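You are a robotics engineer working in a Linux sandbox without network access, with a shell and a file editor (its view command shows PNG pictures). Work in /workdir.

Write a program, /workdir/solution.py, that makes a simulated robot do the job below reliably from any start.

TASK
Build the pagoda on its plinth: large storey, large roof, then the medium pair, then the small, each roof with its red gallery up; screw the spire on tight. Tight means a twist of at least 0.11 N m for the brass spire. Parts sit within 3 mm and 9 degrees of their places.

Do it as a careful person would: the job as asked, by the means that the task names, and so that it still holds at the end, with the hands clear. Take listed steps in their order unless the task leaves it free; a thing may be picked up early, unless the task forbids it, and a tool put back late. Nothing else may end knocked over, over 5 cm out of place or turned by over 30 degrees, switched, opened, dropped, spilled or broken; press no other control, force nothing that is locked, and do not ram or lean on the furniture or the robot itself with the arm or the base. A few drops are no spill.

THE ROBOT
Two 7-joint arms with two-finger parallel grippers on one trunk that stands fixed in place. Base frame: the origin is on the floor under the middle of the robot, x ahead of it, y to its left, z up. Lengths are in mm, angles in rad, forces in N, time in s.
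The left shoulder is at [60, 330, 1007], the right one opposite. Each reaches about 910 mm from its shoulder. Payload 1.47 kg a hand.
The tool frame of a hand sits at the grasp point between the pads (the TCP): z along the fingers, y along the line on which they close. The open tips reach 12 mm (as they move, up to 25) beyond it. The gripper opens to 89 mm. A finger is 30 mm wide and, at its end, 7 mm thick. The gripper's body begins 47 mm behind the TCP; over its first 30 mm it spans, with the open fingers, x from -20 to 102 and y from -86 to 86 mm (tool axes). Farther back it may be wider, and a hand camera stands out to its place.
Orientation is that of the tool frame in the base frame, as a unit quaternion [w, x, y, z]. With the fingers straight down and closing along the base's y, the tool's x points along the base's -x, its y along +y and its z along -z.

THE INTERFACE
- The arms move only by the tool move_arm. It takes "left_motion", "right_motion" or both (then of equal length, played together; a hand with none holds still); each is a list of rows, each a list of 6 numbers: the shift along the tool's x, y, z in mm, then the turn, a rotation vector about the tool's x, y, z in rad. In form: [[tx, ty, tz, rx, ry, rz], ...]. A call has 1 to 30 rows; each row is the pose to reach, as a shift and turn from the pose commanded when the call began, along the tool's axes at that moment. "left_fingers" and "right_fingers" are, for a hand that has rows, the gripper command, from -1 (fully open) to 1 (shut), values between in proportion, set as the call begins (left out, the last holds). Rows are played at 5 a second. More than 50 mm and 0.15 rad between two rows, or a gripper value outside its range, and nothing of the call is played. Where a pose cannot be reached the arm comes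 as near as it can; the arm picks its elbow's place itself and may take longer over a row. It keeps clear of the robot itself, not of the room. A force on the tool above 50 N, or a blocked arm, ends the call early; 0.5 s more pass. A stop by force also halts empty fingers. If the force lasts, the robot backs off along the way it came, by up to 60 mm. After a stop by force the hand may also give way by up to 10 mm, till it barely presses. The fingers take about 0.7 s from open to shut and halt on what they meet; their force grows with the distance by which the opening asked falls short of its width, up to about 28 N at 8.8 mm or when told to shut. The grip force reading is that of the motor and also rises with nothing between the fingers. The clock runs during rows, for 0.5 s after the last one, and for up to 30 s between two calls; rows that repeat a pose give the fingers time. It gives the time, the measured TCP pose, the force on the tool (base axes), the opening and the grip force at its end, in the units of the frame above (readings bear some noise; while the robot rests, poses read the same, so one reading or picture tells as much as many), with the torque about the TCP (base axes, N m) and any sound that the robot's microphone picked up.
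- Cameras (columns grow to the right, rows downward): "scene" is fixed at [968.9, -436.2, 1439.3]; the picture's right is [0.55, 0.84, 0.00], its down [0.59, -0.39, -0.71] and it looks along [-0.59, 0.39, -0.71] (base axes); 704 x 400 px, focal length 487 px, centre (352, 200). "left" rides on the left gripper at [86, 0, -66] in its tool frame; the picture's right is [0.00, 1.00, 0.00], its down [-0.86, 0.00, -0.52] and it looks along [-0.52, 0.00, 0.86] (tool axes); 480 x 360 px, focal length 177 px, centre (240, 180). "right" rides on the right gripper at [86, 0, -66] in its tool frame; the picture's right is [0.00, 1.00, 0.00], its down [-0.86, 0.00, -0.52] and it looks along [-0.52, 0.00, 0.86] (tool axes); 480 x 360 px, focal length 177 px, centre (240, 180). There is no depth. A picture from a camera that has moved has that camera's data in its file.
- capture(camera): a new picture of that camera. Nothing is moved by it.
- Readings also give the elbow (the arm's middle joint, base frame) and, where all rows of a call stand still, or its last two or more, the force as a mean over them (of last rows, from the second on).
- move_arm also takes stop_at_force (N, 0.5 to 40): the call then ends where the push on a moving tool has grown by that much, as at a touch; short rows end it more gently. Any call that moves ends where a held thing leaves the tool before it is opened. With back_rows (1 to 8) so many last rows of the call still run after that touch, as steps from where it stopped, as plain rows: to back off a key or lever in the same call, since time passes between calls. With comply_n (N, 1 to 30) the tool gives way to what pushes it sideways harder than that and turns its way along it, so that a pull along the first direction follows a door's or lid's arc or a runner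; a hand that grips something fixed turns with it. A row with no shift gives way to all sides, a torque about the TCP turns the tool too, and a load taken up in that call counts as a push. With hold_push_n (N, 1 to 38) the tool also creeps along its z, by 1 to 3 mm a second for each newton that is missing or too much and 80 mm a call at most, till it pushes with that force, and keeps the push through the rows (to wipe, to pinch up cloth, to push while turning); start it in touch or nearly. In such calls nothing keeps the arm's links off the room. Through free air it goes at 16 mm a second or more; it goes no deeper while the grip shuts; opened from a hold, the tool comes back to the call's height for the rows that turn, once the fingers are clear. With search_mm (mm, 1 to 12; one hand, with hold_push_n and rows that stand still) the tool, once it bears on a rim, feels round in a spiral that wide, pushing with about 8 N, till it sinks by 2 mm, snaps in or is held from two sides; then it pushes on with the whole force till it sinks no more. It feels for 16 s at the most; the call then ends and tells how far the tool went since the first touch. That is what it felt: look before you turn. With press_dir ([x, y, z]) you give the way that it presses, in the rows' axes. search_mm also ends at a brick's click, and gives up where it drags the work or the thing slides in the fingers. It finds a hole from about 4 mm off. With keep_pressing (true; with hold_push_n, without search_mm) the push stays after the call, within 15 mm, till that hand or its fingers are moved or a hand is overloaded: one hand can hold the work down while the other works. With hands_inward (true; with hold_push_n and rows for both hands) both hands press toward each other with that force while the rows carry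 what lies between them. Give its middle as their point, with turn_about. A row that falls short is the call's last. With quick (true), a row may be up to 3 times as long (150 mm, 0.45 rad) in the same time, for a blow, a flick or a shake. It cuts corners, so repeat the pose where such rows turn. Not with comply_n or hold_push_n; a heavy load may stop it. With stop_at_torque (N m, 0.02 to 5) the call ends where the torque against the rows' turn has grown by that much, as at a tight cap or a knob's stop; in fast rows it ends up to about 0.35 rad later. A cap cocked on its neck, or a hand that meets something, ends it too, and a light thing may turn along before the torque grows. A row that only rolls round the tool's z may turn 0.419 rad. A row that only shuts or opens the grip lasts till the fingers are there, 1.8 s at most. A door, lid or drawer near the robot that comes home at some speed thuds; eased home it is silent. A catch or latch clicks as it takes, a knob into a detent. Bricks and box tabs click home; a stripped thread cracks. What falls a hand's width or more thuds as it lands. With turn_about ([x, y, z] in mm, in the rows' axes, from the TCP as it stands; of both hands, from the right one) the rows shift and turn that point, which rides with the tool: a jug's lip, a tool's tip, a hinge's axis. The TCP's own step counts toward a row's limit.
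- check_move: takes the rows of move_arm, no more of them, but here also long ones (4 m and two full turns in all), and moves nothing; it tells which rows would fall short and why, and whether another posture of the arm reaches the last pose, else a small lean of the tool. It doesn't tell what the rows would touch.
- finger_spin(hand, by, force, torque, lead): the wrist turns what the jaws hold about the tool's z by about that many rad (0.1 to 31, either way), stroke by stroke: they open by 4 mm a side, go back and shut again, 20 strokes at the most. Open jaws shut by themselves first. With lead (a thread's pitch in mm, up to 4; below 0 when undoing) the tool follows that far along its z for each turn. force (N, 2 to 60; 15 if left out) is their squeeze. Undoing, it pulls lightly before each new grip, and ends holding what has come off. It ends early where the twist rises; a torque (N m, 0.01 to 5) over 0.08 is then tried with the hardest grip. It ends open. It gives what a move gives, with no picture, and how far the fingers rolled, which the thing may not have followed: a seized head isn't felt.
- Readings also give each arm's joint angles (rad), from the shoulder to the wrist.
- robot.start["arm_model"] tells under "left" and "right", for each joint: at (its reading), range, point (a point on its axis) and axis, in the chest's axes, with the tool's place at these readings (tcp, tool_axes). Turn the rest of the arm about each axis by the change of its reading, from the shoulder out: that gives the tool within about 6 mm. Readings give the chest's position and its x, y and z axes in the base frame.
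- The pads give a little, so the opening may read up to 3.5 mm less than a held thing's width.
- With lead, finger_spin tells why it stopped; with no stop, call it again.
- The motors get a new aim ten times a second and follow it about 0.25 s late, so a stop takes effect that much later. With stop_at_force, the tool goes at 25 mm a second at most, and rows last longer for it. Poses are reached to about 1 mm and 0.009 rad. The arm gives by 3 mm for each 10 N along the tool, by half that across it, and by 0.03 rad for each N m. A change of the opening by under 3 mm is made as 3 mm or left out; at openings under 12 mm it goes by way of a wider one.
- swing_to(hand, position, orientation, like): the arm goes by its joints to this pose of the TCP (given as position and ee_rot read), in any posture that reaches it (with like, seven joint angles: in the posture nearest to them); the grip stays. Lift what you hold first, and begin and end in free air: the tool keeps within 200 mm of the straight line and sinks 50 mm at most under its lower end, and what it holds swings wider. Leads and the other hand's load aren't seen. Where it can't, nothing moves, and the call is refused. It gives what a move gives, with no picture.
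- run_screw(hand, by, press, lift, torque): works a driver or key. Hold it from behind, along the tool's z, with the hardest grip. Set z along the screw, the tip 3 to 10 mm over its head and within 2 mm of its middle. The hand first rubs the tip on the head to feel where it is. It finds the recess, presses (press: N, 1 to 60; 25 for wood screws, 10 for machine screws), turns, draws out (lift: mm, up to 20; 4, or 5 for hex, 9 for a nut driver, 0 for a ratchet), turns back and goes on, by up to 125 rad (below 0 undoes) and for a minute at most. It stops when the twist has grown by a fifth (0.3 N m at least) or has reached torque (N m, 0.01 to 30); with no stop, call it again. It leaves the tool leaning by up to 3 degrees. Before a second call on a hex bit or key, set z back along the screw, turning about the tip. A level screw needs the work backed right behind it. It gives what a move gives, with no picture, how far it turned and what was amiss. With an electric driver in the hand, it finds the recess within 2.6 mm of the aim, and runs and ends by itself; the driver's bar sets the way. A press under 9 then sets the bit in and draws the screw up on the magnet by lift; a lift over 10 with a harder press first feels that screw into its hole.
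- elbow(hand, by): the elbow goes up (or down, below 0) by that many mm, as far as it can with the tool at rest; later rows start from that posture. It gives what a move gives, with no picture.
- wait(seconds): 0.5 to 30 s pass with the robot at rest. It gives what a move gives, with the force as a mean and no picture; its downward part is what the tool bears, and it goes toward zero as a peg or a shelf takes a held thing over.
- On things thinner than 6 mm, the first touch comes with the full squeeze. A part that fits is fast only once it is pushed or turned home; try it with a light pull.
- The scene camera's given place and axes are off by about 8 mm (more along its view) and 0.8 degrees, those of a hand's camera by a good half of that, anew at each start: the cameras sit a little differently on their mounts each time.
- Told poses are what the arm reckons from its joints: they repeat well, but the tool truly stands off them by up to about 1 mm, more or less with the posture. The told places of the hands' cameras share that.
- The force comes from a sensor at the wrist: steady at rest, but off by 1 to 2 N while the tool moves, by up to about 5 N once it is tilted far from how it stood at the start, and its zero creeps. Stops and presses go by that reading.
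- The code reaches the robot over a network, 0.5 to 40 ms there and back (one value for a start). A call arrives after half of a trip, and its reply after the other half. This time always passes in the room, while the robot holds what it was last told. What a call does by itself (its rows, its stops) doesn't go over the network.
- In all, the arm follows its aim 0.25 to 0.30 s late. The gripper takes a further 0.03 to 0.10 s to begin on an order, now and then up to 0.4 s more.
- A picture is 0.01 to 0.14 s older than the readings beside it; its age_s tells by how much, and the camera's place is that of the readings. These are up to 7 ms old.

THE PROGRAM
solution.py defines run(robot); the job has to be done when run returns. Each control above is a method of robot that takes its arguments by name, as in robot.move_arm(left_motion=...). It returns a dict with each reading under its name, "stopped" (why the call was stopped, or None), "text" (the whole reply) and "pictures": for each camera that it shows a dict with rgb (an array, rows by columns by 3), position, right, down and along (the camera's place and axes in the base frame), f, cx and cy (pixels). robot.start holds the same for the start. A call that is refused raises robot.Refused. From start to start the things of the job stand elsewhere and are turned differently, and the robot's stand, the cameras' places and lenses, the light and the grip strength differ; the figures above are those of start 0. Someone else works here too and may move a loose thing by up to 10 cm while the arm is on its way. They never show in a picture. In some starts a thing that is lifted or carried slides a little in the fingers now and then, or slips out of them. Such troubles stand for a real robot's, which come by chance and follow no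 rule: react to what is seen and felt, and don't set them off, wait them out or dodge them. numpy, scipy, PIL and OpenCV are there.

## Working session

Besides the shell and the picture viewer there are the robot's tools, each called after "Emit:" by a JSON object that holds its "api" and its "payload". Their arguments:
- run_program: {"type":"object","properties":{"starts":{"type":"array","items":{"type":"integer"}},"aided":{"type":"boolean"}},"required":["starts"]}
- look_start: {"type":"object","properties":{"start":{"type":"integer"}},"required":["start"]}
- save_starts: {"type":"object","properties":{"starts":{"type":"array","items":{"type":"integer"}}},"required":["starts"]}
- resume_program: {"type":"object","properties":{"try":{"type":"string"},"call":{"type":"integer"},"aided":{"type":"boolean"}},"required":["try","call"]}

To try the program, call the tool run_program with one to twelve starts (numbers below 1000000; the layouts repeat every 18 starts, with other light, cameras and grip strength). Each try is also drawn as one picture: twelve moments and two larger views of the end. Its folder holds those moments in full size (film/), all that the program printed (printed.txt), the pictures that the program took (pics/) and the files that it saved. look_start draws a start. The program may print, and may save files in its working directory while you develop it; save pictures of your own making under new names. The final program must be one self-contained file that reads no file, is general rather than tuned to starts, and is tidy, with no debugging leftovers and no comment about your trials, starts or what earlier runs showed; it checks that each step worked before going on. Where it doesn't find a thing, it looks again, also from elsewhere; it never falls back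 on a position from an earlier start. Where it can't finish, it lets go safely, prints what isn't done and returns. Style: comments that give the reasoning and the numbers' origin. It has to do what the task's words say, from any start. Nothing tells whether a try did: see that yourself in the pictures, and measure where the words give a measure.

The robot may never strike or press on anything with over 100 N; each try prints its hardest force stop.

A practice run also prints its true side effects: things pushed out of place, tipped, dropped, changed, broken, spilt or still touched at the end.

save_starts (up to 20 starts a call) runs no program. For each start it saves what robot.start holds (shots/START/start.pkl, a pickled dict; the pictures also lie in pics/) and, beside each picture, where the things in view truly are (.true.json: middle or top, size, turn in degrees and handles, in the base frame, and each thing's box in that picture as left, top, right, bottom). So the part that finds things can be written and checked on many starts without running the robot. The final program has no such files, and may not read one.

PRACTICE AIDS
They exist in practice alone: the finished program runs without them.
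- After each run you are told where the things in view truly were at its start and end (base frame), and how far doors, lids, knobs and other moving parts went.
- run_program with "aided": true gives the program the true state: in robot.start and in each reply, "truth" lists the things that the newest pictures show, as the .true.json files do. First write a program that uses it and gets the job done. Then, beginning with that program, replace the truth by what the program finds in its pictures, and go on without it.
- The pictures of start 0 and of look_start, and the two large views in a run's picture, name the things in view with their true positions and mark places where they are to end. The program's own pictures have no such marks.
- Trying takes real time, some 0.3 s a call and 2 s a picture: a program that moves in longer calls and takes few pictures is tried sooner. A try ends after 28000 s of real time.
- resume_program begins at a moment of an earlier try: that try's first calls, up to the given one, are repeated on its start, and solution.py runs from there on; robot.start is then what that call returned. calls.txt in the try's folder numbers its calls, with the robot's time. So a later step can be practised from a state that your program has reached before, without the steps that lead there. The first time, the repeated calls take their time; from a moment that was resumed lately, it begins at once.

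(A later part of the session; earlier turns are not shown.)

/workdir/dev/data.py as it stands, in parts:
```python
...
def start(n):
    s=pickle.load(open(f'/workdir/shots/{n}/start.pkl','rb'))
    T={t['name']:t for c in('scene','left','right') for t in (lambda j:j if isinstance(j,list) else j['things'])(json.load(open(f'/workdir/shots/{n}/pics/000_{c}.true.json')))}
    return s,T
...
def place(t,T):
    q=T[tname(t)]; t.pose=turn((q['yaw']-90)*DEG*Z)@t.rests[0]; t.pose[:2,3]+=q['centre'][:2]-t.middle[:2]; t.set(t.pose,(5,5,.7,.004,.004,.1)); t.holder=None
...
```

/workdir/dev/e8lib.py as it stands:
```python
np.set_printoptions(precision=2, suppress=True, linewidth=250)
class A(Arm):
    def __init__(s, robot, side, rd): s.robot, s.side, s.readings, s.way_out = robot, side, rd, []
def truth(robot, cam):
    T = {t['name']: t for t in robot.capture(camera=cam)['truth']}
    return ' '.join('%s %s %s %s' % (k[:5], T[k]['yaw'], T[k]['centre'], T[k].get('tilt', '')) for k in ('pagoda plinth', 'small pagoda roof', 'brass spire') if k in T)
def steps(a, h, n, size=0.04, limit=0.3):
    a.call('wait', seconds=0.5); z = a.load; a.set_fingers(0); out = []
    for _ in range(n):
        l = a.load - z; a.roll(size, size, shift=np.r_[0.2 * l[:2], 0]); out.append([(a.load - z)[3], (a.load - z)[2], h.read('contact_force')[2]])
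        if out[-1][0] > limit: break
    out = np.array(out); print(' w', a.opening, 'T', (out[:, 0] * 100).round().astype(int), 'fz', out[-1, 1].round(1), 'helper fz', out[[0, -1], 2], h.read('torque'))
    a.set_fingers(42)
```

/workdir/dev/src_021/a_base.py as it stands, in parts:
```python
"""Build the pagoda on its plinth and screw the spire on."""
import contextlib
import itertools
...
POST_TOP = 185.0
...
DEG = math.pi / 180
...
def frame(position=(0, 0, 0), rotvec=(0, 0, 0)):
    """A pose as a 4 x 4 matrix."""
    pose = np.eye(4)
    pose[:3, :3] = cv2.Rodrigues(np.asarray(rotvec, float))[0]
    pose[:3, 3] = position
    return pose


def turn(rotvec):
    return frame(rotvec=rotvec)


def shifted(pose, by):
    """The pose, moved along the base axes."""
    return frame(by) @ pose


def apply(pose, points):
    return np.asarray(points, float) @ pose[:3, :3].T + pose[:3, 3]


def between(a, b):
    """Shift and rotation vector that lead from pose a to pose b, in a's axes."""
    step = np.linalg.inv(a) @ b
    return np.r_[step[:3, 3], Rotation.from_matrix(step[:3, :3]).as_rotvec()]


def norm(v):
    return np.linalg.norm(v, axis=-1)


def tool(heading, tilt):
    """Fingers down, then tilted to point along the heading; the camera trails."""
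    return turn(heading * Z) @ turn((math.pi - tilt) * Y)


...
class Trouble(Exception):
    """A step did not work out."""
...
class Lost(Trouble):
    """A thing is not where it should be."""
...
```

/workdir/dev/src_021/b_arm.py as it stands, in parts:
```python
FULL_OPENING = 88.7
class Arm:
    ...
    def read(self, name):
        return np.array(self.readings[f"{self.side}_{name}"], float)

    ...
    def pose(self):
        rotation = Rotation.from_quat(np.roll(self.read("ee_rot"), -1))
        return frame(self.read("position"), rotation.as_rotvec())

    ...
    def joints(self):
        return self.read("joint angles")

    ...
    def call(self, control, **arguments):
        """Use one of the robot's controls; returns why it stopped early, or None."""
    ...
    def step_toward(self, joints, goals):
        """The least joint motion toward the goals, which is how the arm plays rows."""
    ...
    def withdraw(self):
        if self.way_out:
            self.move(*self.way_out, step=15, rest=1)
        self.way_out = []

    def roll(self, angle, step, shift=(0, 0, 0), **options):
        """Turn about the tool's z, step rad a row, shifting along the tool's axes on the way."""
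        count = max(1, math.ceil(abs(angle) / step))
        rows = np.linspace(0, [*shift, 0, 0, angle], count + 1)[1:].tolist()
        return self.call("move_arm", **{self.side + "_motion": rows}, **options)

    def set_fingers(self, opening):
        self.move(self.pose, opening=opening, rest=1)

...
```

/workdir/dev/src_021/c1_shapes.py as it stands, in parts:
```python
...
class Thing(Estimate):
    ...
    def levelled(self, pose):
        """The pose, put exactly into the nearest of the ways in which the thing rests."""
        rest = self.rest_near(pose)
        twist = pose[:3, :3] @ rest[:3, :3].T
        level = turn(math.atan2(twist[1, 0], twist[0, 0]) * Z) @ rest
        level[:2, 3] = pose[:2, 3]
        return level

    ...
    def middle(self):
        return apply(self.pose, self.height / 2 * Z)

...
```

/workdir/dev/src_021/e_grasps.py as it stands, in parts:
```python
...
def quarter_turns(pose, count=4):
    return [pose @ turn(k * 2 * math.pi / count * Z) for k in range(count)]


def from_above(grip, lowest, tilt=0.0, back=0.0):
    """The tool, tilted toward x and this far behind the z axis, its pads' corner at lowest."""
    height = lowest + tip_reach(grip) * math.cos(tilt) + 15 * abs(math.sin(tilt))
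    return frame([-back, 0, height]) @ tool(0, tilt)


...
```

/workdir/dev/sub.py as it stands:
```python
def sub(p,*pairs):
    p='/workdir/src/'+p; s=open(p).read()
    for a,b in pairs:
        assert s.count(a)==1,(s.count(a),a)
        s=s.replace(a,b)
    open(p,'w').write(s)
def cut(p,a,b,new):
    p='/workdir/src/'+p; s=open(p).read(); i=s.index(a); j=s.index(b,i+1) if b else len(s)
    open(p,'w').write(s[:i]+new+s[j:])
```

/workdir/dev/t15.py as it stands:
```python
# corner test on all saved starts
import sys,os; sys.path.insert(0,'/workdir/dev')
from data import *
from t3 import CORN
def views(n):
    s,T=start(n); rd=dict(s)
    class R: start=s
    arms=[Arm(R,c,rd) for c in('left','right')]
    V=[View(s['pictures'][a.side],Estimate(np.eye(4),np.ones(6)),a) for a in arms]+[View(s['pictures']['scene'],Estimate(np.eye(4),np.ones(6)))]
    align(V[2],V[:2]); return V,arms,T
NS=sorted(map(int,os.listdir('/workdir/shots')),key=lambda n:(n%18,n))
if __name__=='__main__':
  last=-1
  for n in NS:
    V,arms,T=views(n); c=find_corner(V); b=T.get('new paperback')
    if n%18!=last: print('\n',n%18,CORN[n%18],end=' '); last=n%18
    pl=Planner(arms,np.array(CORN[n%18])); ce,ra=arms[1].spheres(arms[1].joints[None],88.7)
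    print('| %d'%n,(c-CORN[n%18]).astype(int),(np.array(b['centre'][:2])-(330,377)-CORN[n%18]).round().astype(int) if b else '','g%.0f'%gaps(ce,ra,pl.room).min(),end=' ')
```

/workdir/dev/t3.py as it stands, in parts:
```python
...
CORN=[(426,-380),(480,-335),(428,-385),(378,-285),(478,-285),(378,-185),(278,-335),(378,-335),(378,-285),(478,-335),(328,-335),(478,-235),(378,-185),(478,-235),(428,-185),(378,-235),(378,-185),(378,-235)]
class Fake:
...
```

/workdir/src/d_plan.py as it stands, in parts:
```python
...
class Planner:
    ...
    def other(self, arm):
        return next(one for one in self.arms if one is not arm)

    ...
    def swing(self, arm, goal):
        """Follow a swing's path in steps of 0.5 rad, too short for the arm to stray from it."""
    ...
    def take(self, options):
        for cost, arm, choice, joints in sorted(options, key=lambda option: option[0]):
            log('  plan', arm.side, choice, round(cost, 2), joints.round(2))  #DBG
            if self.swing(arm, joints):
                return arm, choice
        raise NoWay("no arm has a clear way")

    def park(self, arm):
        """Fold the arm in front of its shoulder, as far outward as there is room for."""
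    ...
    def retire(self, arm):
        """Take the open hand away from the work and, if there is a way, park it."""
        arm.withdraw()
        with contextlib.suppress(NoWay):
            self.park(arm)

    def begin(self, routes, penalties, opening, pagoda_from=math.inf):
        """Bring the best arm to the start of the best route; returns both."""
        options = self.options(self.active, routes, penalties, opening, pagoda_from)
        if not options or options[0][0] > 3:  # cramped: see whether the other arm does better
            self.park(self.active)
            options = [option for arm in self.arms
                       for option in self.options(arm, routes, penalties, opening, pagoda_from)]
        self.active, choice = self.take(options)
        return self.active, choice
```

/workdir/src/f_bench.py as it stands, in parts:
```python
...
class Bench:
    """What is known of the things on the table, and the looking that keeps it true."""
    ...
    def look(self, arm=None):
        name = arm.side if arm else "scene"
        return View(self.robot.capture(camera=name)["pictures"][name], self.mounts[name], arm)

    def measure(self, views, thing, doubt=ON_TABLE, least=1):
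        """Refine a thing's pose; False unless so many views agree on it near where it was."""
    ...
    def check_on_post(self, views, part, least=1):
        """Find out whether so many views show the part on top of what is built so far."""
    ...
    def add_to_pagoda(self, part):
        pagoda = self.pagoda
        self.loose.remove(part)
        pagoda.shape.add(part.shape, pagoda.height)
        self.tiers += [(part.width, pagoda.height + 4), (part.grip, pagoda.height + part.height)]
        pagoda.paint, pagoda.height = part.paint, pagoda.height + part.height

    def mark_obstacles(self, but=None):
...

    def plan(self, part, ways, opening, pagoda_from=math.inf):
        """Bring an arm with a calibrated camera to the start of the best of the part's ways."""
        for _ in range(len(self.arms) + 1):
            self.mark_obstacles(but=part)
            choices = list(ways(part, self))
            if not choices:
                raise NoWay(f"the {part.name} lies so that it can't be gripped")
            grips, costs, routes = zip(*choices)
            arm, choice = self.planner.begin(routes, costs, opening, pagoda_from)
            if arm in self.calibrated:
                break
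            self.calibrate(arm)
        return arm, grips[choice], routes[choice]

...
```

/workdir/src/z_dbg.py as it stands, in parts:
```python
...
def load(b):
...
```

Emit:
{"api": "resume_program", "payload": {"try": "021_start44", "call": 343, "aided": true}}

```text
start 44: the program ran to its end; ended at 612 s after 28 calls; force stops 0; side effects: pagoda roof small is still touched; picture: runs/027_start44/film.png
truly, at the start (base frame, mm): pagoda plinth middle [567.0, -14.0, 853.0], turned -68.0 degrees; large pagoda storey middle [445.0, -134.0, 776.0], turned 82.0 degrees; large pagoda roof middle [556.0, 218.0, 772.0], turned 172.0 degrees; medium pagoda storey middle [442.0, 206.0, 774.0], turned 17.0 degrees; medium pagoda roof middle [580.0, -173.0, 772.0], turned -97.0 degrees; small pagoda storey middle [466.0, -210.0, 772.0], turned 149.0 degrees; small pagoda roof middle [437.0, -1.0, 772.0], turned -92.0 degrees; brass spire middle [459.0, 89.0, 769.0], turned -92.0 degrees; fabric mist bottle middle [610.0, -504.0, 1191.0], turned -100.0 degrees; new paperback middle [708.0, 92.0, 782.0], turned -97.0 degrees; recipe card middle [695.0, 260.0, 761.0], turned -86.0 degrees; paperback book middle [705.0, 90.0, 768.0], turned -84.0 degrees; cassette middle [690.0, -210.0, 764.0], turned -82.0 degrees; cassette middle [695.0, -80.0, 764.0], turned -100.0 degrees; right bench drawer middle [589.0, 85.0, 645.0], slid to 0.0 (shut 0.0, open 320.0)
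truly, at the end (base frame, mm): pagoda plinth middle [568.0, -15.0, 853.0], turned -72.0 degrees; large pagoda storey middle [568.0, -15.0, 798.0], turned 108.0 degrees; large pagoda roof middle [568.0, -15.0, 825.0], turned 108.0 degrees; medium pagoda storey middle [568.0, -15.0, 851.0], turned 108.0 degrees; medium pagoda roof middle [568.0, -15.0, 876.0], turned -72.0 degrees; small pagoda storey middle [568.0, -15.0, 900.0], turned -162.0 degrees; small pagoda roof middle [568.0, -15.0, 924.0], turned -67.0 degrees; brass spire middle [568.0, -15.0, 970.0], turned 138.0 degrees; cassette middle [695.0, -80.0, 764.0], turned -100.0 degrees; new paperback middle [708.0, 92.0, 782.0], turned -97.0 degrees; paperback book middle [705.0, 90.0, 768.0], turned -84.0 degrees; cassette middle [690.0, -210.0, 764.0], turned -82.0 degrees; disc player play key middle [825.0, -65.0, 801.0], slid to -0.0 (shut 0.0, open 2.0); disc player skip key middle [825.0, -94.0, 801.0], slid to -0.0 (shut 0.0, open 2.0); disc player open catch middle [850.0, -70.0, 807.0], slid to -0.0 (shut 0.0, open 6.0); cassette middle [780.0, -205.0, 764.0], turned -95.0 degrees
truly, parts that move: right bench drawer slides from 0 (shut) to 320 (open) mm: 0 at the start, 0 to 0 on the way, 0 at the end; disc player play key slides from 0 (shut) to 2 (open) mm: -0 at the start, -0 to -0 on the way, -0 at the end; disc player skip key slides from 0 (shut) to 2 (open) mm: -0 at the start, -0 to -0 on the way, -0 at the end; disc player open catch slides from 0 (shut) to 6 (open) mm: -0 at the start, -0 to -0 on the way, -0 at the end
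pagod -71.0 [568.0, -15.0, 853.0] 0 small -66.0 [568.0, -15.0, 924.0] 0 brass -45.0 [568.0, -15.0, 971.0] 0
0.12 0.04 False rolled 51 [-0.11  0.12 -0.4  -0.01] pagod -71.0 [568.0, -15.0, 853.0] 0 small -67.0 [568.0, -15.0, 924.0] 0 brass -96.0 [568.0, -15.0, 971.0] 0
0.16 0.04 False rolled 51 [-0.35  0.27 -1.    0.03] pagod -71.0 [568.0, -15.0, 853.0] 0 small -67.0 [568.0, -15.0, 924.0] 0 brass -147.0 [568.0, -15.0, 970.0] 0
0.2 0.02 False rolled 34 [-0.38  1.2   0.2   0.09] pagod -71.0 [568.0, -15.0, 853.0] 0 small -67.0 [568.0, -15.0, 924.0] 0 brass 178.0 [568.0, -15.0, 970.0] 0
0.25 0.04 True rolled 42 [ 0.61 -0.19 -0.6  -0.02] pagod -71.0 [568.0, -15.0, 853.0] 0 small -67.0 [568.0, -15.0, 924.0] 0 brass 138.0 [568.0, -15.0, 970.0] 0
['t: 612.2', 'fingers rolled: 0.017', 'strokes: 2', 'stopped: the twist at the wrist rose to the torque asked for'] pagod -72.0 [568.0, -15.0, 853.0] 0 small -67.0 [568.0, -15.0, 924.0] 0 brass 138.0 [568.0, -15.0, 970.0] 0
```

```bash
cd /workdir && cat > dev/e8.py <<'E'
def rest(a, z, n=6):
    o = []
    for _ in range(n): a.call('wait', seconds=0.5); o.append((a.load - z)[3])
    return (np.array(o) * 100).round().astype(int)
def go(a, n, size=0.05, op=0, fz=0):
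    a.call('wait', seconds=0.5); z = a.load; a.set_fingers(op); o = []
    for k in range(n):
        l = a.load - z; a.roll(size, abs(size), shift=np.r_[0.2 * l[:2], fz * (k == 0)]); o.append((a.load - z)[3])
        t = [l for l in a.readings['text'].split('\n') if 'sound' in l]
        if t: print(t)
    print('  w', a.opening, a.read('grip_force'), 'T', (np.array(o) * 100).round().astype(int), (a.load - z)[:3], 'rest', rest(a, z), end=' '); a.set_fingers(42)
def run(robot):
    rd = dict(robot.wait(seconds=0.5)); a, h = A(robot, 'left', rd), A(robot, 'right', rd)
    tr = lambda: print(*[w for i, w in enumerate(truth(robot, 'left').split()) if i % 6 == 1])
    tr(); print('clamped'); go(a, 4); tr()
    h.set_fingers(72); print('spanner', h.opening); go(a, 8); tr(); a.roll(-.628, .4)
    go(a, 8); tr()
    h.set_fingers(0); print('clamped', h.opening); go(a, 4); tr(); a.roll(-.628, .4)
    print('soft'); go(a, 4, op=23); tr()
    print('press'); go(a, 4, fz=1.5); tr()
    print('pull'); go(a, 4, fz=-1); tr()
    print('undo'); go(a, 6, -0.05); tr()
    h.set_fingers(88); print('undo free'); go(a, 4, -0.05); tr()
E
cat src/a_base.py src/b_arm.py dev/e8lib.py dev/e8.py > solution.py
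```

```text
(no output)
```

Emit:
{"api": "resume_program", "payload": {"try": "021_start44", "call": 343, "aided": true}}

```text
start 44: the program ran to its end; ended at 689 s after 143 calls; force stops 0; side effects: none; picture: runs/028_start44/film.png
truly, at the start (base frame, mm): pagoda plinth middle [567.0, -14.0, 853.0], turned -68.0 degrees; large pagoda storey middle [445.0, -134.0, 776.0], turned 82.0 degrees; large pagoda roof middle [556.0, 218.0, 772.0], turned 172.0 degrees; medium pagoda storey middle [442.0, 206.0, 774.0], turned 17.0 degrees; medium pagoda roof middle [580.0, -173.0, 772.0], turned -97.0 degrees; small pagoda storey middle [466.0, -210.0, 772.0], turned 149.0 degrees; small pagoda roof middle [437.0, -1.0, 772.0], turned -92.0 degrees; brass spire middle [459.0, 89.0, 769.0], turned -92.0 degrees; fabric mist bottle middle [610.0, -504.0, 1191.0], turned -100.0 degrees; new paperback middle [708.0, 92.0, 782.0], turned -97.0 degrees; recipe card middle [695.0, 260.0, 761.0], turned -86.0 degrees; paperback book middle [705.0, 90.0, 768.0], turned -84.0 degrees; cassette middle [690.0, -210.0, 764.0], turned -82.0 degrees; cassette middle [695.0, -80.0, 764.0], turned -100.0 degrees; right bench drawer middle [589.0, 85.0, 645.0], slid to 0.0 (shut 0.0, open 320.0)
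truly, at the end (base frame, mm): pagoda plinth middle [568.0, -15.0, 853.0], turned -66.0 degrees; large pagoda storey middle [568.0, -16.0, 798.0], turned 114.0 degrees; large pagoda roof middle [568.0, -16.0, 825.0], turned 114.0 degrees; medium pagoda storey middle [568.0, -16.0, 851.0], turned 114.0 degrees; medium pagoda roof middle [568.0, -16.0, 876.0], turned -66.0 degrees; small pagoda storey middle [568.0, -15.0, 900.0], turned -156.0 degrees; small pagoda roof middle [568.0, -15.0, 924.0], turned -61.0 degrees; brass spire middle [568.0, -15.0, 971.0], turned -120.0 degrees; cassette middle [695.0, -80.0, 764.0], turned -100.0 degrees; new paperback middle [708.0, 92.0, 782.0], turned -97.0 degrees; paperback book middle [705.0, 90.0, 768.0], turned -84.0 degrees; cassette middle [690.0, -210.0, 764.0], turned -82.0 degrees; disc player play key middle [825.0, -65.0, 801.0], slid to -0.0 (shut 0.0, open 2.0); disc player skip key middle [825.0, -94.0, 801.0], slid to -0.0 (shut 0.0, open 2.0); disc player open catch middle [850.0, -70.0, 807.0], slid to -0.0 (shut 0.0, open 6.0); cassette middle [780.0, -205.0, 764.0], turned -95.0 degrees
truly, parts that move: right bench drawer slides from 0 (shut) to 320 (open) mm: 0 at the start, 0 to 0 on the way, 0 at the end; disc player play key slides from 0 (shut) to 2 (open) mm: -0 at the start, -0 to -0 on the way, -0 at the end; disc player skip key slides from 0 (shut) to 2 (open) mm: -0 at the start, -0 to -0 on the way, -0 at the end; disc player open catch slides from 0 (shut) to 6 (open) mm: -0 at the start, -0 to -0 on the way, -0 at the end
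-71.0 -66.0 -45.0
clamped
  w 24.8 28.4 T [4 7 7 3] [-0.02  0.31 -0.3 ] rest [-3 -4  4  4  5  5] -71.0 -66.0 -56.0
spanner 72.0
  w 24.8 27.8 T [21 11  5  5  5  4  6  5] [-0.19  0.33 -0.3 ] rest [3 3 2 2 2 3] -76.0 -71.0 -77.0
  w 24.8 27.4 T [7 7 7 7 7 8 7 8] [ 0.02  0.53 -0.5 ] rest [7 6 5 4 5 3] -76.0 -72.0 -100.0
clamped 70.3
  w 25.2 27.6 T [7 6 6 7] [-0.23 -0.02 -0.1 ] rest [7 5 1 5 7 7] -75.0 -70.0 -111.0
soft
  w 25.2 16.5 T [8 8 9 8] [-0.24  0.12 -0.5 ] rest [6 4 6 6 6 6] -75.0 -70.0 -122.0
press
  w 24.8 27.9 T [8 9 6 6] [-0.17 -0.33 -3.1 ] rest [5 9 5 4 8 7] -75.0 -70.0 -134.0
pull
  w 24.8 27.7 T [2 8 8 9] [0.02 0.66 3.8 ] rest [8 6 7 8 7 5] -74.0 -69.0 -145.0
undo
  w 24.8 27.6 T [ 2 -7 -7 -5 -7 -4] [ 0.15  0.17 -0.1 ] rest [ 0  2 -1  7  6  6] -74.0 -69.0 -129.0
undo free
  w 24.8 27.7 T [-21 -20 -22 -17] [ 0.14 -0.09 -0.3 ] rest [-13 -11  -9  -9  -7  -6] -66.0 -61.0 -120.0
```

```bash
cd /workdir; cat dev/t14.py; python3 - <<'E'
import sys; sys.path.insert(0,'/workdir/dev')
from t15 import *
for l in range(18): print(l,CORN[l],[(n,*map(int,start(n)[1]['pagoda plinth']['centre'][:2]),int(start(n)[1]['pagoda plinth']['yaw'])) for n in NS if n%18==l][:4])
E
```

```text
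"""feasibility of a holding hand"""
import sys; sys.path.insert(0,'/workdir/dev')
import data; from data import *
from t3 import *
import types
data.log=lambda *a: None
rng=np.random.default_rng(int(sys.argv[2]))
for n in eval(sys.argv[1]):
    arms,(B,*parts),pl=setup(n); bn=types.SimpleNamespace(pagoda=B,corner=np.array(CORN[n])); p=parts[6]; i=6
    if int(sys.argv[2]): B.pose=B.pose@turn(rng.uniform(0,1.6)*Z)
    pl.pagoda=[(B.pose,[5,5,185])]+[(B.pose,[q.width/2,q.width/2,22+sum(k.height for k in parts[:j])-(19 if q.grip<q.width and j else 0)]) for j,q in enumerate([B]+parts[:i])]
    B.height=176; p.pose=B.pose@frame(178*Z); pl.pagoda.append(p.bounds); pl.park(arms[1]); pl.park(arms[0])
    S=[w[2] for w in ways_to_spire(p,bn)]; H=[];K=[]
    for (top,tilt,roll),foot in itertools.product(((151,90,0),),quarter_turns(B.pose)):
        hold=foot@frame(top*Z)@tool(0,tilt*DEG)@frame(-15*Z,roll*math.pi*Z); back=hold@frame(-70*Z)
        H.append([hold@frame([-30,0,-110]),back,hold]); K.append((top,round(math.atan2(foot[1,0],foot[0,0])/DEG),tilt,'dn' if roll==0 else 'up'))
    out=[]
    for turner,holder in itertools.permutations(arms):
        o=pl.options(turner,S,np.zeros(len(S)),LOOSE_GRIP,1)
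        if not o: out.append(turner.side[0]+' -'); continue
        idx,first,cost=pl.rate(holder,H,FULL_OPENING,1); res=[]; keep=holder.joints; seen=set()
        for k in np.argsort(cost):
            if idx[k] in seen or len(seen)>=4: continue
            seen.add(idx[k]); j=first[k][None]; r=H[idx[k]]
            for a,b in zip(r,r[1:]):
                for s in np.linspace(0,1,8):
                    w=between(a,b)
                    for _ in range(3): j,_e=holder.step_toward(j,(a@frame(w[:3]*s,w[3:]*s))[None])
            holder.readings[holder.side+'_joint angles']=j[0]
            o2=pl.options(turner,S,np.zeros(len(S)),LOOSE_GRIP,1); res.append('%d/%d/%d%s %.1f>%s'%(*K[idx[k]],cost[k],'%.1f'%o2[0][0] if o2 else 'X'))
        holder.readings[holder.side+'_joint angles']=keep
        out.append('%s %.1f: '%(turner.side[0],o[0][0])+', '.join(res))
    print('%2d'%n,B.middle[:2],'\n    '.join(out),flush=True)
0 (426, -380) [(0, 603, -128, -83), (18, 603, -128, -83), (36, 603, -128, -83), (54, 603, -128, -83)]
1 (480, -335) [(1, 682, -41, -89), (19, 682, -41, -89), (37, 682, -41, -89), (55, 682, -41, -89)]
2 (428, -385) [(2, 607, -115, -172), (20, 607, -115, -172), (38, 607, -115, -172), (56, 607, -115, -172)]
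3 (378, -285) [(3, 582, -12, -95), (21, 582, -12, -95), (39, 582, -12, -95), (57, 582, -11, -95)]
4 (478, -285) [(4, 660, 0, -87), (22, 660, 0, -87), (40, 660, 0, -87), (58, 660, 0, -87)]
5 (378, -185) [(5, 578, 150, 2), (23, 578, 150, 2), (41, 578, 150, 2), (59, 578, 150, 2)]
6 (278, -335) [(6, 470, -55, -90), (24, 470, -55, -90), (42, 470, -55, -90), (60, 470, -55, -90)]
7 (378, -335) [(7, 574, -100, -72), (25, 574, -100, -72), (43, 574, -100, -72), (61, 574, -100, -72)]
8 (378, -285) [(8, 567, -14, -68), (26, 567, -14, -68), (44, 567, -14, -68), (62, 567, -14, -68)]
9 (478, -335) [(9, 662, -100, -118), (27, 662, -100, -118), (45, 662, -100, -118), (63, 662, -100, -118)]
10 (328, -335) [(10, 510, -49, -82), (28, 510, -49, -82), (46, 510, -49, -82), (64, 510, -49, -82)]
11 (478, -235) [(11, 640, 62, 84), (29, 640, 62, 84), (47, 640, 62, 84), (65, 640, 62, 84)]
12 (378, -185) [(12, 577, 120, 87), (30, 577, 120, 87), (48, 577, 120, 87), (66, 577, 121, 87)]
13 (478, -235) [(13, 683, 66, -180), (31, 683, 66, -180), (49, 683, 66, -180), (67, 683, 66, -180)]
14 (428, -185) [(14, 623, 217, -90), (32, 623, 217, -90), (50, 623, 217, -90), (68, 623, 217, -90)]
15 (378, -235) [(15, 535, 64, -96), (33, 535, 64, -96), (51, 535, 64, -96), (69, 535, 64, -96)]
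16 (378, -185) [(16, 559, 119, -85), (34, 559, 119, -85), (52, 559, 119, -85), (70, 559, 119, -85)]
17 (378, -235) [(17, 580, 23, -88), (35, 580, 23, -88), (53, 580, 23, -88), (71, 580, 23, -88)]
```

```bash
cd /workdir && python3 -c "
import pickle; s=pickle.load(open('shots/0/start.pkl','rb')); print(s['arm_model']['left']['range'])"; (OMP_NUM_THREADS=1 python3 dev/t14.py "range(18)" 0 > /tmp/o1 &  OMP_NUM_THREADS=1 python3 dev/t14.py "range(18)" 1 > /tmp/o2; wait); cat /tmp/o1 /tmp/o2 | sed 's/151\///g; s/\/90dn//g' | paste - - | cut -c1-170
```

```text
[[-3.05433, 3.05433], [-2.02458, 2.05949], [-3.05433, 3.05433], [-0.05236, 3.15905], [-3.05433, 3.05433], [-1.65806, 3.10669], [-3.05433, 3.05433]]
 0 [ 603. -128.] l -	    r 0.7: -83 0.0>1.4, 7 0.0>1.4
 1 [682. -41.] l -	    r 3.5: 1 0.0>3.6, -89 0.1>3.5
 2 [ 607. -115.] l -	    r 0.7: 8 0.0>1.4, -82 0.0>1.4
 3 [582. -12.] l 0.7: -5 0.0>1.4	    r 0.7: -95 0.0>1.4, -5 0.0>1.4
 4 [660.   0.] l 3.2: 3 0.0>3.4	    r 3.2: -87 0.0>3.1, 3 0.0>3.1
 5 [578. 150.] l 0.7: 2 0.0>1.4	    r -
 6 [470. -55.] l 0.7: 0 0.0>1.4	    r 0.7: -90 0.0>1.4, 0 0.0>1.4
 7 [ 574. -100.] l 1.0: 18 1.7>1.5, -72 2.2>1.5	    r 0.7: 18 0.0>1.4, -72 0.0>1.4
 8 [567. -14.] l 0.7: 22 0.2>1.4	    r 0.7: 22 0.0>1.5, -68 0.0>1.4
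 9 [ 662. -100.] l -	    r 0.7: -28 3.3>1.5
10 [510. -49.] l 0.7: 8 0.1>1.4	    r 0.7: 8 0.0>1.4, -82 0.0>1.4
11 [640.  62.] l 0.7: -6 0.0>1.6	    r -
12 [577. 120.] l 0.7: -3 0.0>1.4	    r 3.3: -93 0.0>3.3, -3 0.0>3.3
13 [683.  66.] l 1.6: 0 0.0>2.1	    r -
14 [623. 217.] l 0.7: 0 0.0>1.5	    r -
15 [535.  64.] l 0.7: -6 0.0>1.4	    r 0.7: -96 0.0>1.4, -6 0.0>1.4
16 [559. 119.] l 0.7: 5 0.0>1.4	    r 1.1: -85 0.0>1.5, 5 0.0>1.5
17 [580.  23.] l 0.7: 2 0.0>1.4	    r 0.7: -88 0.0>1.4, 2 0.0>1.4
 0 [ 603. -128.] l -	    r 0.7: -36 3.6>1.4
 1 [682. -41.] l -	    r 3.5: -2 0.0>3.6, -92 0.1>3.5
 2 [ 607. -115.] l -	    r 0.7: 21 0.0>1.4, -69 0.0>1.4
 3 [582. -12.] l 0.7: -8 0.0>1.4	    r 0.7: -98 0.0>1.4, -8 0.0>1.4
 4 [660.   0.] l 3.2: 	    r 3.1: 32 0.0>3.4, -58 0.0>3.2
 5 [578. 150.] l 0.7: 41 3.9>1.4	    r -
 6 [470. -55.] l 0.7: -14 0.0>1.4	    r 0.7: -104 0.0>1.4, -14 0.0>1.4
 7 [ 574. -100.] l 1.0: -34 0.0>2.1	    r 0.7: -34 1.5>1.4
 8 [567. -14.] l 0.7: -18 0.0>1.5	    r 0.7: -108 0.0>1.4, -18 0.0>1.4
 9 [ 662. -100.] l -	    r 0.7: -25 2.0>1.5
10 [510. -49.] l 0.7: -13 0.0>1.4	    r 0.7: -103 0.0>1.4, -13 0.0>1.4
11 [640.  62.] l 0.7: 43 1.1>1.4	    r -
12 [577. 120.] l 0.7: 27 0.0>1.4	    r 3.3: 27 0.0>3.6, -63 0.0>3.3
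13 [683.  66.] l 1.6: -18 0.0>2.1	    r -
14 [623. 217.] l 0.7: 28 0.0>1.4	    r -
15 [535.  64.] l 0.7: 36 3.1>1.4	    r 0.7: 36 0.0>1.5, -54 0.0>1.4
16 [559. 119.] l 0.7: 17 0.0>1.4	    r 1.1: -73 0.0>1.4, 17 0.0>1.4
17 [580.  23.] l 0.7: -51 0.5>1.4	    r 0.7: 39 0.0>1.5, -51 0.0>1.4
```

```bash
cd /workdir && python3 - <<'E'
s=open('dev/e8.py').read(); s=s[:s.index('def run')]+'''def run(robot):
    rd = dict(robot.wait(seconds=0.5)); a, h = A(robot, 'left', rd), A(robot, 'right', rd)
    tr = lambda: print(truth(robot, 'left'))
    for _ in range(2):
        a.set_fingers(0); a.roll(1.257, .1); a.set_fingers(42); a.roll(-1.257, .4); tr()
    for _ in range(3):
        go(a, 16, 0.04); tr(); a.roll(-.628, .4)
    h.set_fingers(88); tr()
'''
open('dev/e8.py','w').write(s)
E
cat src/a_base.py src/b_arm.py dev/e8lib.py dev/e8.py > solution.py
```

```text
(no output)
```

Emit:
{"api": "resume_program", "payload": {"try": "021_start44", "call": 343, "aided": true}}

```text
start 44: the program ran to its end; ended at 646 s after 94 calls; force stops 0; side effects: none; picture: runs/029_start44/film.png
truly, at the start (base frame, mm): pagoda plinth middle [567.0, -14.0, 853.0], turned -68.0 degrees; large pagoda storey middle [445.0, -134.0, 776.0], turned 82.0 degrees; large pagoda roof middle [556.0, 218.0, 772.0], turned 172.0 degrees; medium pagoda storey middle [442.0, 206.0, 774.0], turned 17.0 degrees; medium pagoda roof middle [580.0, -173.0, 772.0], turned -97.0 degrees; small pagoda storey middle [466.0, -210.0, 772.0], turned 149.0 degrees; small pagoda roof middle [437.0, -1.0, 772.0], turned -92.0 degrees; brass spire middle [459.0, 89.0, 769.0], turned -92.0 degrees; fabric mist bottle middle [610.0, -504.0, 1191.0], turned -100.0 degrees; new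 paperback middle [708.0, 92.0, 782.0], turned -97.0 degrees; recipe card middle [695.0, 260.0, 761.0], turned -86.0 degrees; paperback book middle [705.0, 90.0, 768.0], turned -84.0 degrees; cassette middle [690.0, -210.0, 764.0], turned -82.0 degrees; cassette middle [695.0, -80.0, 764.0], turned -100.0 degrees; right bench drawer middle [589.0, 85.0, 645.0], slid to 0.0 (shut 0.0, open 320.0)
truly, at the end (base frame, mm): pagoda plinth middle [568.0, -15.0, 853.0], turned -71.0 degrees; large pagoda storey middle [568.0, -15.0, 798.0], turned 109.0 degrees; large pagoda roof middle [568.0, -15.0, 825.0], turned 109.0 degrees; medium pagoda storey middle [569.0, -15.0, 851.0], turned 109.0 degrees; medium pagoda roof middle [569.0, -15.0, 876.0], turned -71.0 degrees; small pagoda storey middle [568.0, -14.0, 900.0], turned -161.0 degrees; small pagoda roof middle [568.0, -15.0, 924.0], turned -67.0 degrees; brass spire middle [568.0, -15.0, 971.0], turned 138.0 degrees; cassette middle [695.0, -80.0, 764.0], turned -100.0 degrees; new paperback middle [708.0, 92.0, 782.0], turned -97.0 degrees; paperback book middle [705.0, 90.0, 768.0], turned -84.0 degrees; cassette middle [690.0, -210.0, 764.0], turned -82.0 degrees; disc player play key middle [825.0, -65.0, 801.0], slid to -0.0 (shut 0.0, open 2.0); disc player skip key middle [825.0, -94.0, 801.0], slid to -0.0 (shut 0.0, open 2.0); disc player open catch middle [850.0, -70.0, 807.0], slid to -0.0 (shut 0.0, open 6.0); cassette middle [780.0, -205.0, 764.0], turned -95.0 degrees
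truly, parts that move: right bench drawer slides from 0 (shut) to 320 (open) mm: 0 at the start, 0 to 0 on the way, 0 at the end; disc player play key slides from 0 (shut) to 2 (open) mm: -0 at the start, -0 to -0 on the way, -0 at the end; disc player skip key slides from 0 (shut) to 2 (open) mm: -0 at the start, -0 to -0 on the way, -0 at the end; disc player open catch slides from 0 (shut) to 6 (open) mm: -0 at the start, -0 to -0 on the way, -0 at the end
pagod -71.0 [568.0, -15.0, 853.0] 0 small -66.0 [568.0, -15.0, 924.0] 0 brass -116.0 [568.0, -15.0, 971.0] 0
pagod -71.0 [568.0, -15.0, 853.0] 0 small -66.0 [568.0, -15.0, 924.0] 0 brass 172.0 [568.0, -15.0, 970.0] 0
  w 24.8 27.7 T [ 6 13 10  4 12 12  6 11 10 13  6  7  5  6 13 24] [ 0.06 -1.87  0.01] rest [21 24 20 19 19 20] pagod -71.0 [568.0, -15.0, 853.0] 0 small -67.0 [568.0, -15.0, 924.0] 0 brass 138.0 [568.0, -15.0, 970.0] 0
  w 24.8 27.6 T [42 37 35 26 29 27 23 20 18 15 11  7  2  8 27 36] [ 1.17 -0.24  0.11] rest [32 28 24 23 19 20] pagod -71.0 [568.0, -15.0, 853.0] 0 small -67.0 [568.0, -15.0, 924.0] 0 brass 138.0 [568.0, -15.0, 970.0] 0
  w 25.2 27.8 T [36 36 30 31 29 25 19 18 16 13 11  7  2 15 29 44] [ 0.01 -0.47 -0.1 ] rest [30 28 24 29 25 24] pagod -71.0 [568.0, -15.0, 853.0] 0 small -67.0 [568.0, -15.0, 924.0] 0 brass 138.0 [568.0, -15.0, 970.0] 0
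pagod -71.0 [568.0, -15.0, 853.0] 0 small -67.0 [568.0, -15.0, 924.0] 0 brass 138.0 [568.0, -15.0, 971.0] 0
```

```bash
cd /workdir; cat > src/h_screw.py <<'E'
# ---- Screwing

FLAT_ANGLE = 36 * DEG  # the cup has ten flats
STROKE = 90 * DEG
LOOSE_GRIP = 42  # 8 mm clear of the cup on either side

# The side push that is put up with (N), and the twists that count as seated and as tight (N m).
# The free thread takes under 0.03, 0.11 is asked for, and a reading is good to 0.02.
Limits = collections.namedtuple("Limits", "push seated tight")
STEADIED = Limits(1.2, 0.2, 0.27)  # the spire beds in for half a turn; the pads slip at 0.4
UNSTEADIED = Limits(0.4, 0.05, 0.15)  # on its own the plinth tips at 1.4 N and slides at 0.2 N m


def ways_to_spire(spire, bench):
    """In from the side, since high over a far plinth is out of reach; then the strokes."""
    pagoda = bench.pagoda
    grasp = from_above(spire.grip, 10.5)  # 6.5 mm up the cup, while that stands 4 mm high
    for foot, side in itertools.product(quarter_turns(pagoda.levelled(pagoda.pose), 16), (-1, 1)):
        low = shifted(foot, pagoda.height * Z) @ grasp
        beside = low @ frame([side * 70, 0, -2])
        yield grasp, 0, [shifted(beside, 20 * Z), beside, low,
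                         low @ turn(-1.15 * STROKE * Z), low, low @ turn(1.3 * STROKE * Z)]


def routes_to_eaves(pagoda):
    """A level hand, its camera down, passes under the turning one to the top roof's eaves."""
    holds = [foot @ frame([-15, 0, pagoda.height - 25]) @ tool(0, 90 * DEG)
             for foot in quarter_turns(pagoda.levelled(pagoda.pose))]
    # Few of the wrist's postures suit these, so each route is offered many times.
    return [[hold @ frame([-30, 0, -110]), hold @ frame(-60 * Z), hold] for hold in holds] * 12


class Screwing:
    """Turns the spire down and tight, while the other hand steadies the pagoda if it can."""

    def __init__(self, bench):
        self.bench, self.spire, self.pagoda = bench, bench.spire, bench.pagoda
        planner, routes = bench.planner, routes_to_eaves(bench.pagoda)
        bench.mark_obstacles(but=self.spire)
        planner.retire(planner.active)
        unaided = [arm for arm in bench.arms
                   if not planner.options(planner.other(arm), routes, 0, FULL_OPENING, 1)]
        self.arm, _, self.route = bench.plan(self.spire, ways_to_spire, LOOSE_GRIP,
                                             pagoda_from=1, shunned=unaided)
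        self.helper = planner.other(self.arm)
        self.limits, self.zero = UNSTEADIED, None

    def run(self):
        self.reach_in()
        try:
            self.steady()
            self.turn_down()
        finally:
            self.arm.set_fingers(LOOSE_GRIP)
            if self.helper.way_out:
                self.helper.set_fingers(FULL_OPENING)
            self.bench.planner.retire(self.helper)
        self.arm.withdraw()
        self.check_spire()

    def check_spire(self):
        bench = self.bench
        views = [bench.look(self.arm), bench.look()]
        if not (bench.measure(views[:1], self.pagoda) and bench.check_on_post(views, self.spire)):
            raise Lost(self.spire)

    def reach_in(self):
        arm = self.arm
        arm.go(self.route[0], opening=LOOSE_GRIP, rest=1)
        self.check_spire()
        moved = (apply(self.pagoda.pose, POST_TOP * Z) - self.route[2][:3, 3]) * (1, 1, 0)
        start, beside, low = (shifted(pose, moved) for pose in self.route[:3])
        arm.way_out = [beside, start]
        arm.go(beside, low, step=5, stop_at_force=4)
        arm.way_out = [low, beside, start]

    def steady(self):
        """Take hold of the top roof, and by it of the square post."""
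        helper, planner, routes = self.helper, self.bench.planner, routes_to_eaves(self.pagoda)
        try:
            _, choice = planner.take(planner.options(helper, routes, 0, FULL_OPENING, 1))
        except NoWay:
            if planner.variety < 2:  # do without only once other routes have been tried
                raise
            log('  STEADY False')  #DBG
            return
        start, before, hold = routes[choice]
        helper.way_out = [before, start]
        helper.go(before, opening=FULL_OPENING, rest=1)
        helper.go(hold, step=5, stop_at_force=4)
        helper.set_fingers(0)
        log('  STEADY', helper.opening, helper.read('contact_force'))  #DBG
        if abs(helper.opening - 68) > 4:  # the small roof's width
            raise Lost(self.pagoda)
        self.limits = STEADIED

    def turn_down(self):
        self.grip()  # the pads feel only the push across them; the first stroke does the other way
        self.arm.set_fingers(LOOSE_GRIP)
        self.roll_back()
        twist = 0
        for _ in range(26):  # the thread has four turns and a half, or 18 strokes
            if twist >= self.limits.seated or self.stroke():
                twist = self.tighten()
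                if twist >= self.limits.tight:
                    print(f"The spire has taken a twist of {twist:.2f} N m.")
                    return
        raise Trouble("the spire does not get tight")

    @property
    def rolled(self):
        """How far the hand has rolled from where the strokes begin."""
        return between(self.route[2], self.arm.pose)[5] + STROKE

    def roll_back(self):
        """Go back by whole flats, so that the pads meet the cup as before, and look."""
        self.arm.roll(-FLAT_ANGLE * round(self.rolled / FLAT_ANGLE - 0.2), 0.4)
        if Spy.T: self.bench.look(self.arm); log('   TRUE', *[Spy.T[k]['yaw'] for k in ('pagoda plinth', 'brass spire') if k in Spy.T])  #DBG
        self.plinth_turn()

    def plinth_turn(self):
        """How far a plinth that isn't steadied has turned along since the last look."""
        if self.limits is STEADIED:
            return 0
        before = self.pagoda.pose
        if not self.bench.measure([self.bench.look(self.arm)], self.pagoda):
            raise Lost(self.pagoda)
        return -between(before, self.pagoda.pose)[5]

    @property
    def load(self):
        return self.arm.load - self.zero

    def ease(self, angle):
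        """Roll a little and yield to the side push: 0.15 mm a newton is the arm's own give."""
        self.arm.roll(angle, angle, shift=np.r_[0.2 * self.load[:2], 0])
        self.seq.append(self.load[[0, 1, 3]])  #DBG

    def grip(self):
        arm = self.arm
        arm.call("wait", seconds=0.5)
        self.zero = arm.load
        arm.set_fingers(0)
        if abs(arm.opening - self.spire.grip) > 1.8:
            raise Lost(self.spire)
        self.seq = [self.load[[0, 1, 3]]]  #DBG
        for _ in range(8):
            if norm(self.load[:2]) > self.limits.push and self.load[3] < self.limits.seated:
                self.ease(0.025)  # without a roll the arm ignores shifts of under 1 mm
        log('    grip', arm.opening, *self.seq)  #DBG

    def stroke(self):
        """A quarter turn, so that grips take turns at centring both ways; True at the seat."""
        arm, limit = self.arm, self.limits.seated
        self.grip()
        seated = self.load[3] >= limit or arm.roll(
            STROKE, 0.1, shift=0.25 * Z, stop_at_torque=limit)  # the pitch is 1 mm
        log('  stroke', round(self.rolled, 2), self.load, bool(seated))  #DBG
        arm.set_fingers(LOOSE_GRIP)
        if self.rolled > 1.3 * STROKE and not seated:
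            self.roll_back()
        return seated

    def tighten(self):
        """Turn on in small steps; returns the twist that two readings at rest have reached.

        A stop by torque won't do here: the hand runs on and then comes back, undoing it.
        """
        self.roll_back()
        self.grip()
        twists = [0]
        for count in range(1, 31):
            self.ease(0.04)
            twists.append(self.load[3])
            twist = sorted(twists)[-2]
            if twist >= self.limits.tight or count % 6 == 0 and self.plinth_turn() > 5 * DEG:
                break
            if count >= 10 and twist < UNSTEADIED.seated:  # a false alarm: it still runs freely
                break
        log('  tighten', self.arm.opening, np.array(twists), '\n   push', np.array([norm(s[:2]) for s in self.seq]), 'fz', self.load[2])  #DBG
        self.arm.set_fingers(LOOSE_GRIP)
        return twist


E
cat > /tmp/e.py <<'E'
import sys; sys.path.insert(0,'/workdir/dev')
from sub import *
sub('a_base.py',('import contextlib','import collections\nimport contextlib'))
cut('d_plan.py','    def begin(',None,'''    def begin(self, routes, penalties, opening, pagoda_from=math.inf, shunned=()):
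        """Bring the best arm to the start of the best route; returns both."""
        def choices(arm):
            extra = 4 * (arm in shunned)  # as much as the tightest of ways costs
            return self.options(arm, routes, np.add(penalties, extra), opening, pagoda_from)

        options = choices(self.active)
        if not options or options[0][0] > 3:  # cramped: see whether the other arm does better
            self.park(self.active)
            options = [option for arm in self.arms for option in choices(arm)]
        self.active, choice = self.take(options)
        return self.active, choice


''')
sub('f_bench.py',('def plan(self, part, ways, opening, pagoda_from=math.inf):','def plan(self, part, ways, opening, **options):'),('begin(routes, costs, opening, pagoda_from)','begin(routes, costs, opening, **options)'))
E
python3 /tmp/e.py; ./build.sh; cat > dev/t14.py <<'E'
"""feasibility of a holding hand"""
import sys; sys.path.insert(0,'/workdir/dev')
import data; from data import *
from t3 import *
last=[]; data.log=lambda *a: last.append(a)
rng=np.random.default_rng(int(sys.argv[2]))
for n in eval(sys.argv[1]):
    s,T=start(n); b=Bench(Fake(s)); b.corner=np.array(CORN[n%18])+(0,6); b.calibrated=set(b.arms); place(b.pagoda,T); B=b.pagoda
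    if int(sys.argv[2]): B.pose=shifted(B.pose,np.r_[rng.uniform(-25,25,2),0])@turn(rng.uniform(0,1.6)*Z)
    for p in b.loose[:6]: b.add_to_pagoda(p)
    b.spire.pose=B.pose@frame(178*Z); b.spire.on_post=True; b.mark_obstacles(); pl=b.planner; pl.edge_away=None; pl.park(b.arms[1]); pl.park(b.arms[0]); pl.active=b.arms[rng.integers(2)]; o=''
    try:
        S=Screwing(b); o='%s %.1f'%(S.arm.side[0],last[-1][3]); j=S.arm.joints[None]
        for _ in range(8): j,_e=S.arm.step_toward(j,S.route[2][None])
        S.arm.swing(j[0]); pl.take(pl.options(S.helper,routes_to_eaves(B),0,FULL_OPENING,1)); o+=' h %.1f'%last[-1][3]
    except NoWay: o+=' NOWAY %s %.0f'%(B.middle[:2].round(),math.atan2(B.pose[1,0],B.pose[0,0])/DEG%90)
    print(n,o,end=' | ',flush=True)
print()
E
(OMP_NUM_THREADS=1 python3 dev/t14.py "list(range(18))+[9,9,9,1,1,4,4]" 0 > /tmp/o1 2>&1 &  OMP_NUM_THREADS=1 python3 dev/t14.py "list(range(18))*3" 1 > /tmp/o2 2>&1; wait); cat /tmp/o1 /tmp/o2
```

```text
1994 solution.py
0 r 0.7 h 0.3 | 1 r 3.5 h 0.5 | 2 r 0.7 h 0.3 | 3 l 0.7 h 1.6 | 4 r 3.1 h 0.5 | 5 l 0.7 h 1.6 | 6 l 0.7 h 2.5 | 7 l 1.0 NOWAY [ 574. -100.] 18 | 8 l 0.7 h 1.7 | 9 r 0.8 h 2.6 | 10 r 0.7 h 0.5 | 11 l 0.7 h 1.6 | 12 l 0.7 h 0.4 | 13 l 1.6 h 1.6 | 14 l 0.7 h 0.4 | 15 r 0.7 h 0.3 | 16 r 1.1 h 0.4 | 17 r 0.7 h 0.5 | 9 r 0.7 h 1.1 | 9 r 0.8 h 1.3 | 9 r 0.8 h 1.2 | 1 r 3.5 h 0.5 | 1 r 3.6 h 0.3 | 4 r 3.2 h 0.3 | 4 r 3.1 h 0.5 | 
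0 r 0.7 h 0.3 | 1 r 1.5 h 1.0 | 2 r 0.7 h 0.3 | 3 r 0.7 h 0.4 | 4 l 1.7 h 2.5 | 5 l 0.7 h 0.4 | 6 r 0.7 h 0.3 | 7 r 0.7 h 1.7 | 8 l 0.7 h 1.6 | 9 r 0.8 h 0.5 | 10 r 0.7 h 0.5 | 11 l 0.7 h 0.3 | 12 r 2.2 h 0.5 | 13 l 1.2 h 1.6 | 14 l 0.7 h 1.7 | 15 l 0.7 h 2.4 | 16 l 0.7 h 0.4 | 17 l 0.7 h 0.3 | 0 r 0.7 h 0.3 | 1  NOWAY [689. -26.] 89 | 2 r 0.7 h 0.5 | 3 l 0.7 h 0.4 | 4  NOWAY [681.  16.] 84 | 5 l 0.7 h 1.6 | 6 l 0.7 h 1.6 | 7 l 1.1 h 1.6 | 8 r 0.7 h 0.3 | 9 r 0.7 h 0.3 | 10 l 0.7 h 1.6 | 11 l 0.7 h 0.4 | 12 r 2.1 h 0.5 | 13 l 1.0 h 1.6 | 14 l 0.7 h 1.7 | 15 l 0.7 h 0.4 | 16 r 1.2 h 0.4 | 17 r 0.7 h 0.4 | 0 r 0.7 h 0.5 | 1 r 1.9 h 0.3 | 2 r 0.7 h 0.5 | 3 r 0.7 h 0.4 | 4 l 0.9 h 2.5 | 5 l 0.7 h 2.5 | 6 l 0.7 h 2.5 | 7 r 0.7 h 0.3 | 8 r 0.7 h 0.3 | 9 r 0.7 h 0.2 | 10 r 0.7 h 0.3 | 11 l 0.7 h 1.6 | 12 l 0.7 h 0.4 | 13 l 7.5 NOWAY [690.  60.] 35 | 14 l 4.7 NOWAY [623. 193.] 45 | 15 r 0.7 h 0.3 | 16 r 1.3 h 0.3 | 17 l 0.7 h 1.6 | 
```

```bash
cd /workdir && grep -h TROUBLE runs/01[68]_*/log.txt runs/02[01]_*/log.txt | cut -c10-90 | sort | uniq -c | sort -rn; python3 - <<'E'
import pickle,glob,numpy as np
for f in sorted(glob.glob('/workdir/runs/0[12][0168]_*/states.pkl')):
    S=pickle.load(open(f,'rb'))
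    if not S: continue
    k=sorted(S); out=[]
    for n in S[k[0]]['things']:
        P=[np.array(S[c]['things'][n][0])[:2,3] for c in k if n in S[c]['things'] and S[c]['things'][n][0] and not S[c]['things'][n][1]]
        d=max(np.linalg.norm(p-P[0]) for p in P) if P else 0
        if d>12: out.append((n,round(d)))
    if out: print(f.split('/')[3],out)
E
```

```text
      5 TROUBLE the plinth is not where it should be
      4 TROUBLE the right camera could not be calibrated
      4 TROUBLE the medium roof lies so that it can't be gripped
      4 TROUBLE the medium roof is not where it should be
      4 TROUBLE the medium roof is not to be found
      3 TROUBLE no arm has a clear way
      3 TROUBLE a move was stopped in row 5 (left hand): the held thing left the tool; th
      2 TROUBLE the spire does not get tight
      2 TROUBLE the small roof is not where it should be
      2 TROUBLE a move was stopped in row 12 (left hand): the held thing left the tool; t
      2 TROUBLE a move was stopped in row 10 (left hand): the held thing left the tool; t
      1 TROUBLE the spire sits askew in the fingers
      1 TROUBLE the spire is not where it should be
      1 TROUBLE the spire has slid in the fingers
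      1 TROUBLE the small storey is not where it should be
      1 TROUBLE the small storey does not go onto the post
      1 TROUBLE the small roof lies so that it can't be gripped
      1 TROUBLE the medium storey is not where it should be
      1 TROUBLE the medium storey is not to be found
      1 TROUBLE a move was stopped in row 8 (left hand): the held thing left the tool; th
      1 TROUBLE a move was stopped in row 7 (left hand): the held thing left the tool; th
      1 TROUBLE a move was stopped in row 6 (left hand): the held thing left the tool; th
      1 TROUBLE a move was stopped in row 3 (left hand): the force on the tool changed by
      1 TROUBLE a move was stopped in row 2 (left hand): the force on the tool changed by
      1 TROUBLE a move was stopped in row 16 (left hand): the held thing left the tool; t
```

```bash
cd /workdir && grep -E "TROUBLE" runs/02[01]_*/log.txt | cut -c6-170; grep -B12 -m1 "could not be calib" $(grep -l "could not be calib" runs/0*/log.txt | tail -1) | cut -c1-200
```

```text
020_start20/log.txt: 95  156 TROUBLE a move was stopped in row 5 (left hand): the held thing left the tool; the commanded pose is now the measured one
020_start26/log.txt: 75  125 TROUBLE a move was stopped in row 16 (left hand): the held thing left the tool; the commanded pose is now the measured one
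020_start26/log.txt:158  270 TROUBLE a move was stopped in row 5 (left hand): the held thing left the tool; the commanded pose is now the measured one
020_start26/log.txt:267  464 TROUBLE the small storey does not go onto the post
020_start26/log.txt:345  603 TROUBLE a move was stopped in row 10 (left hand): the held thing left the tool; the commanded pose is now the measured one
020_start26/log.txt:485  831 TROUBLE the plinth is not where it should be
020_start39/log.txt:157  253 TROUBLE a move was stopped in row 3 (left hand): the force on the tool changed by as much as was asked; the commanded pose now lies on t
020_start41/log.txt:167  279 TROUBLE a move was stopped in row 12 (left hand): the held thing left the tool; the commanded pose is now the measured one
020_start50/log.txt:145  237 TROUBLE a move was stopped in row 7 (left hand): the held thing left the tool; the commanded pose is now the measured one
020_start50/log.txt:171  291 TROUBLE the small roof is not where it should be
020_start50/log.txt:237  417 TROUBLE the plinth is not where it should be
020_start50/log.txt:270  486 TROUBLE the plinth is not where it should be
020_start50/log.txt:304  550 TROUBLE the plinth is not where it should be
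020_start50/log.txt:337  621 TROUBLE the plinth is not where it should be
020_start52/log.txt: 93  157 TROUBLE the medium roof is not where it should be
021_start42/log.txt: 10   14 TROUBLE no arm has a clear way
021_start42/log.txt: 28   43 TROUBLE no arm has a clear way
021_start42/log.txt: 47   76 TROUBLE no arm has a clear way
129  196   give up 0.0 100 207
130  198      > move_arm heard: thud, thud, thud, thud
130  198 TROUBLE a move was stopped in row 12 (left hand): the held thing left the tool; the commanded pose is now the measured one
132  201   plan left 25 0.55 [ 1.22  0.17 -0.51  1.68  0.09  1.32  0.52]
140  208   saw plinth [0.67 0.6  0.66 0.65] res [0.27 0.31 0.24 0.32] moved [ 0.1 -0.2 -0.4] [-0.1  0.2  0.4] err [ 0.4  0.3 -0.9]
140  208   on post? small storey 0.51/1.0 [9. 2. 2.] n 0.18/1.0 [10. 22. -2.] n 0.54/0.9 [ 3.  5. -2.] n 0.38/0.8 [  1. -14. -14.] n
140  208   find small storey [0.44 0.33](array([ 589., -227.]), np.float64(1.0)) small roof [1.72 0.18](array([343., -83.]), np.float64(1.0)) spire [0.83 0.22](array([289., 180.]), np.float64(-0.2))
140  208   plan left 17 0.16 [ 0.21 -0.97 -0.51  2.34 -0.42  1.7   2.65]
144  223   plan right 31 0.53 [ 0.21  0.23  0.08  1.65 -0.24  1.3  -1.36]
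148  229   plan right 35 0.31 [ 0.31 -0.08  0.25  1.95  0.02  1.27 -0.84]
156  239   calib 6 mount [-4.55 -1.79 -5.42 12.88 -0.29 -4.76] [1.11 1.29 0.7 ] res [0.17 0.23 0.25]
156  239   calib 6 mount [-4.6  -1.34 -5.3  14.14 -0.27 -4.39] [0.93 1.08 0.58] res [0.18 0.22 0.24]
156  239 TROUBLE the right camera could not be calibrated
```

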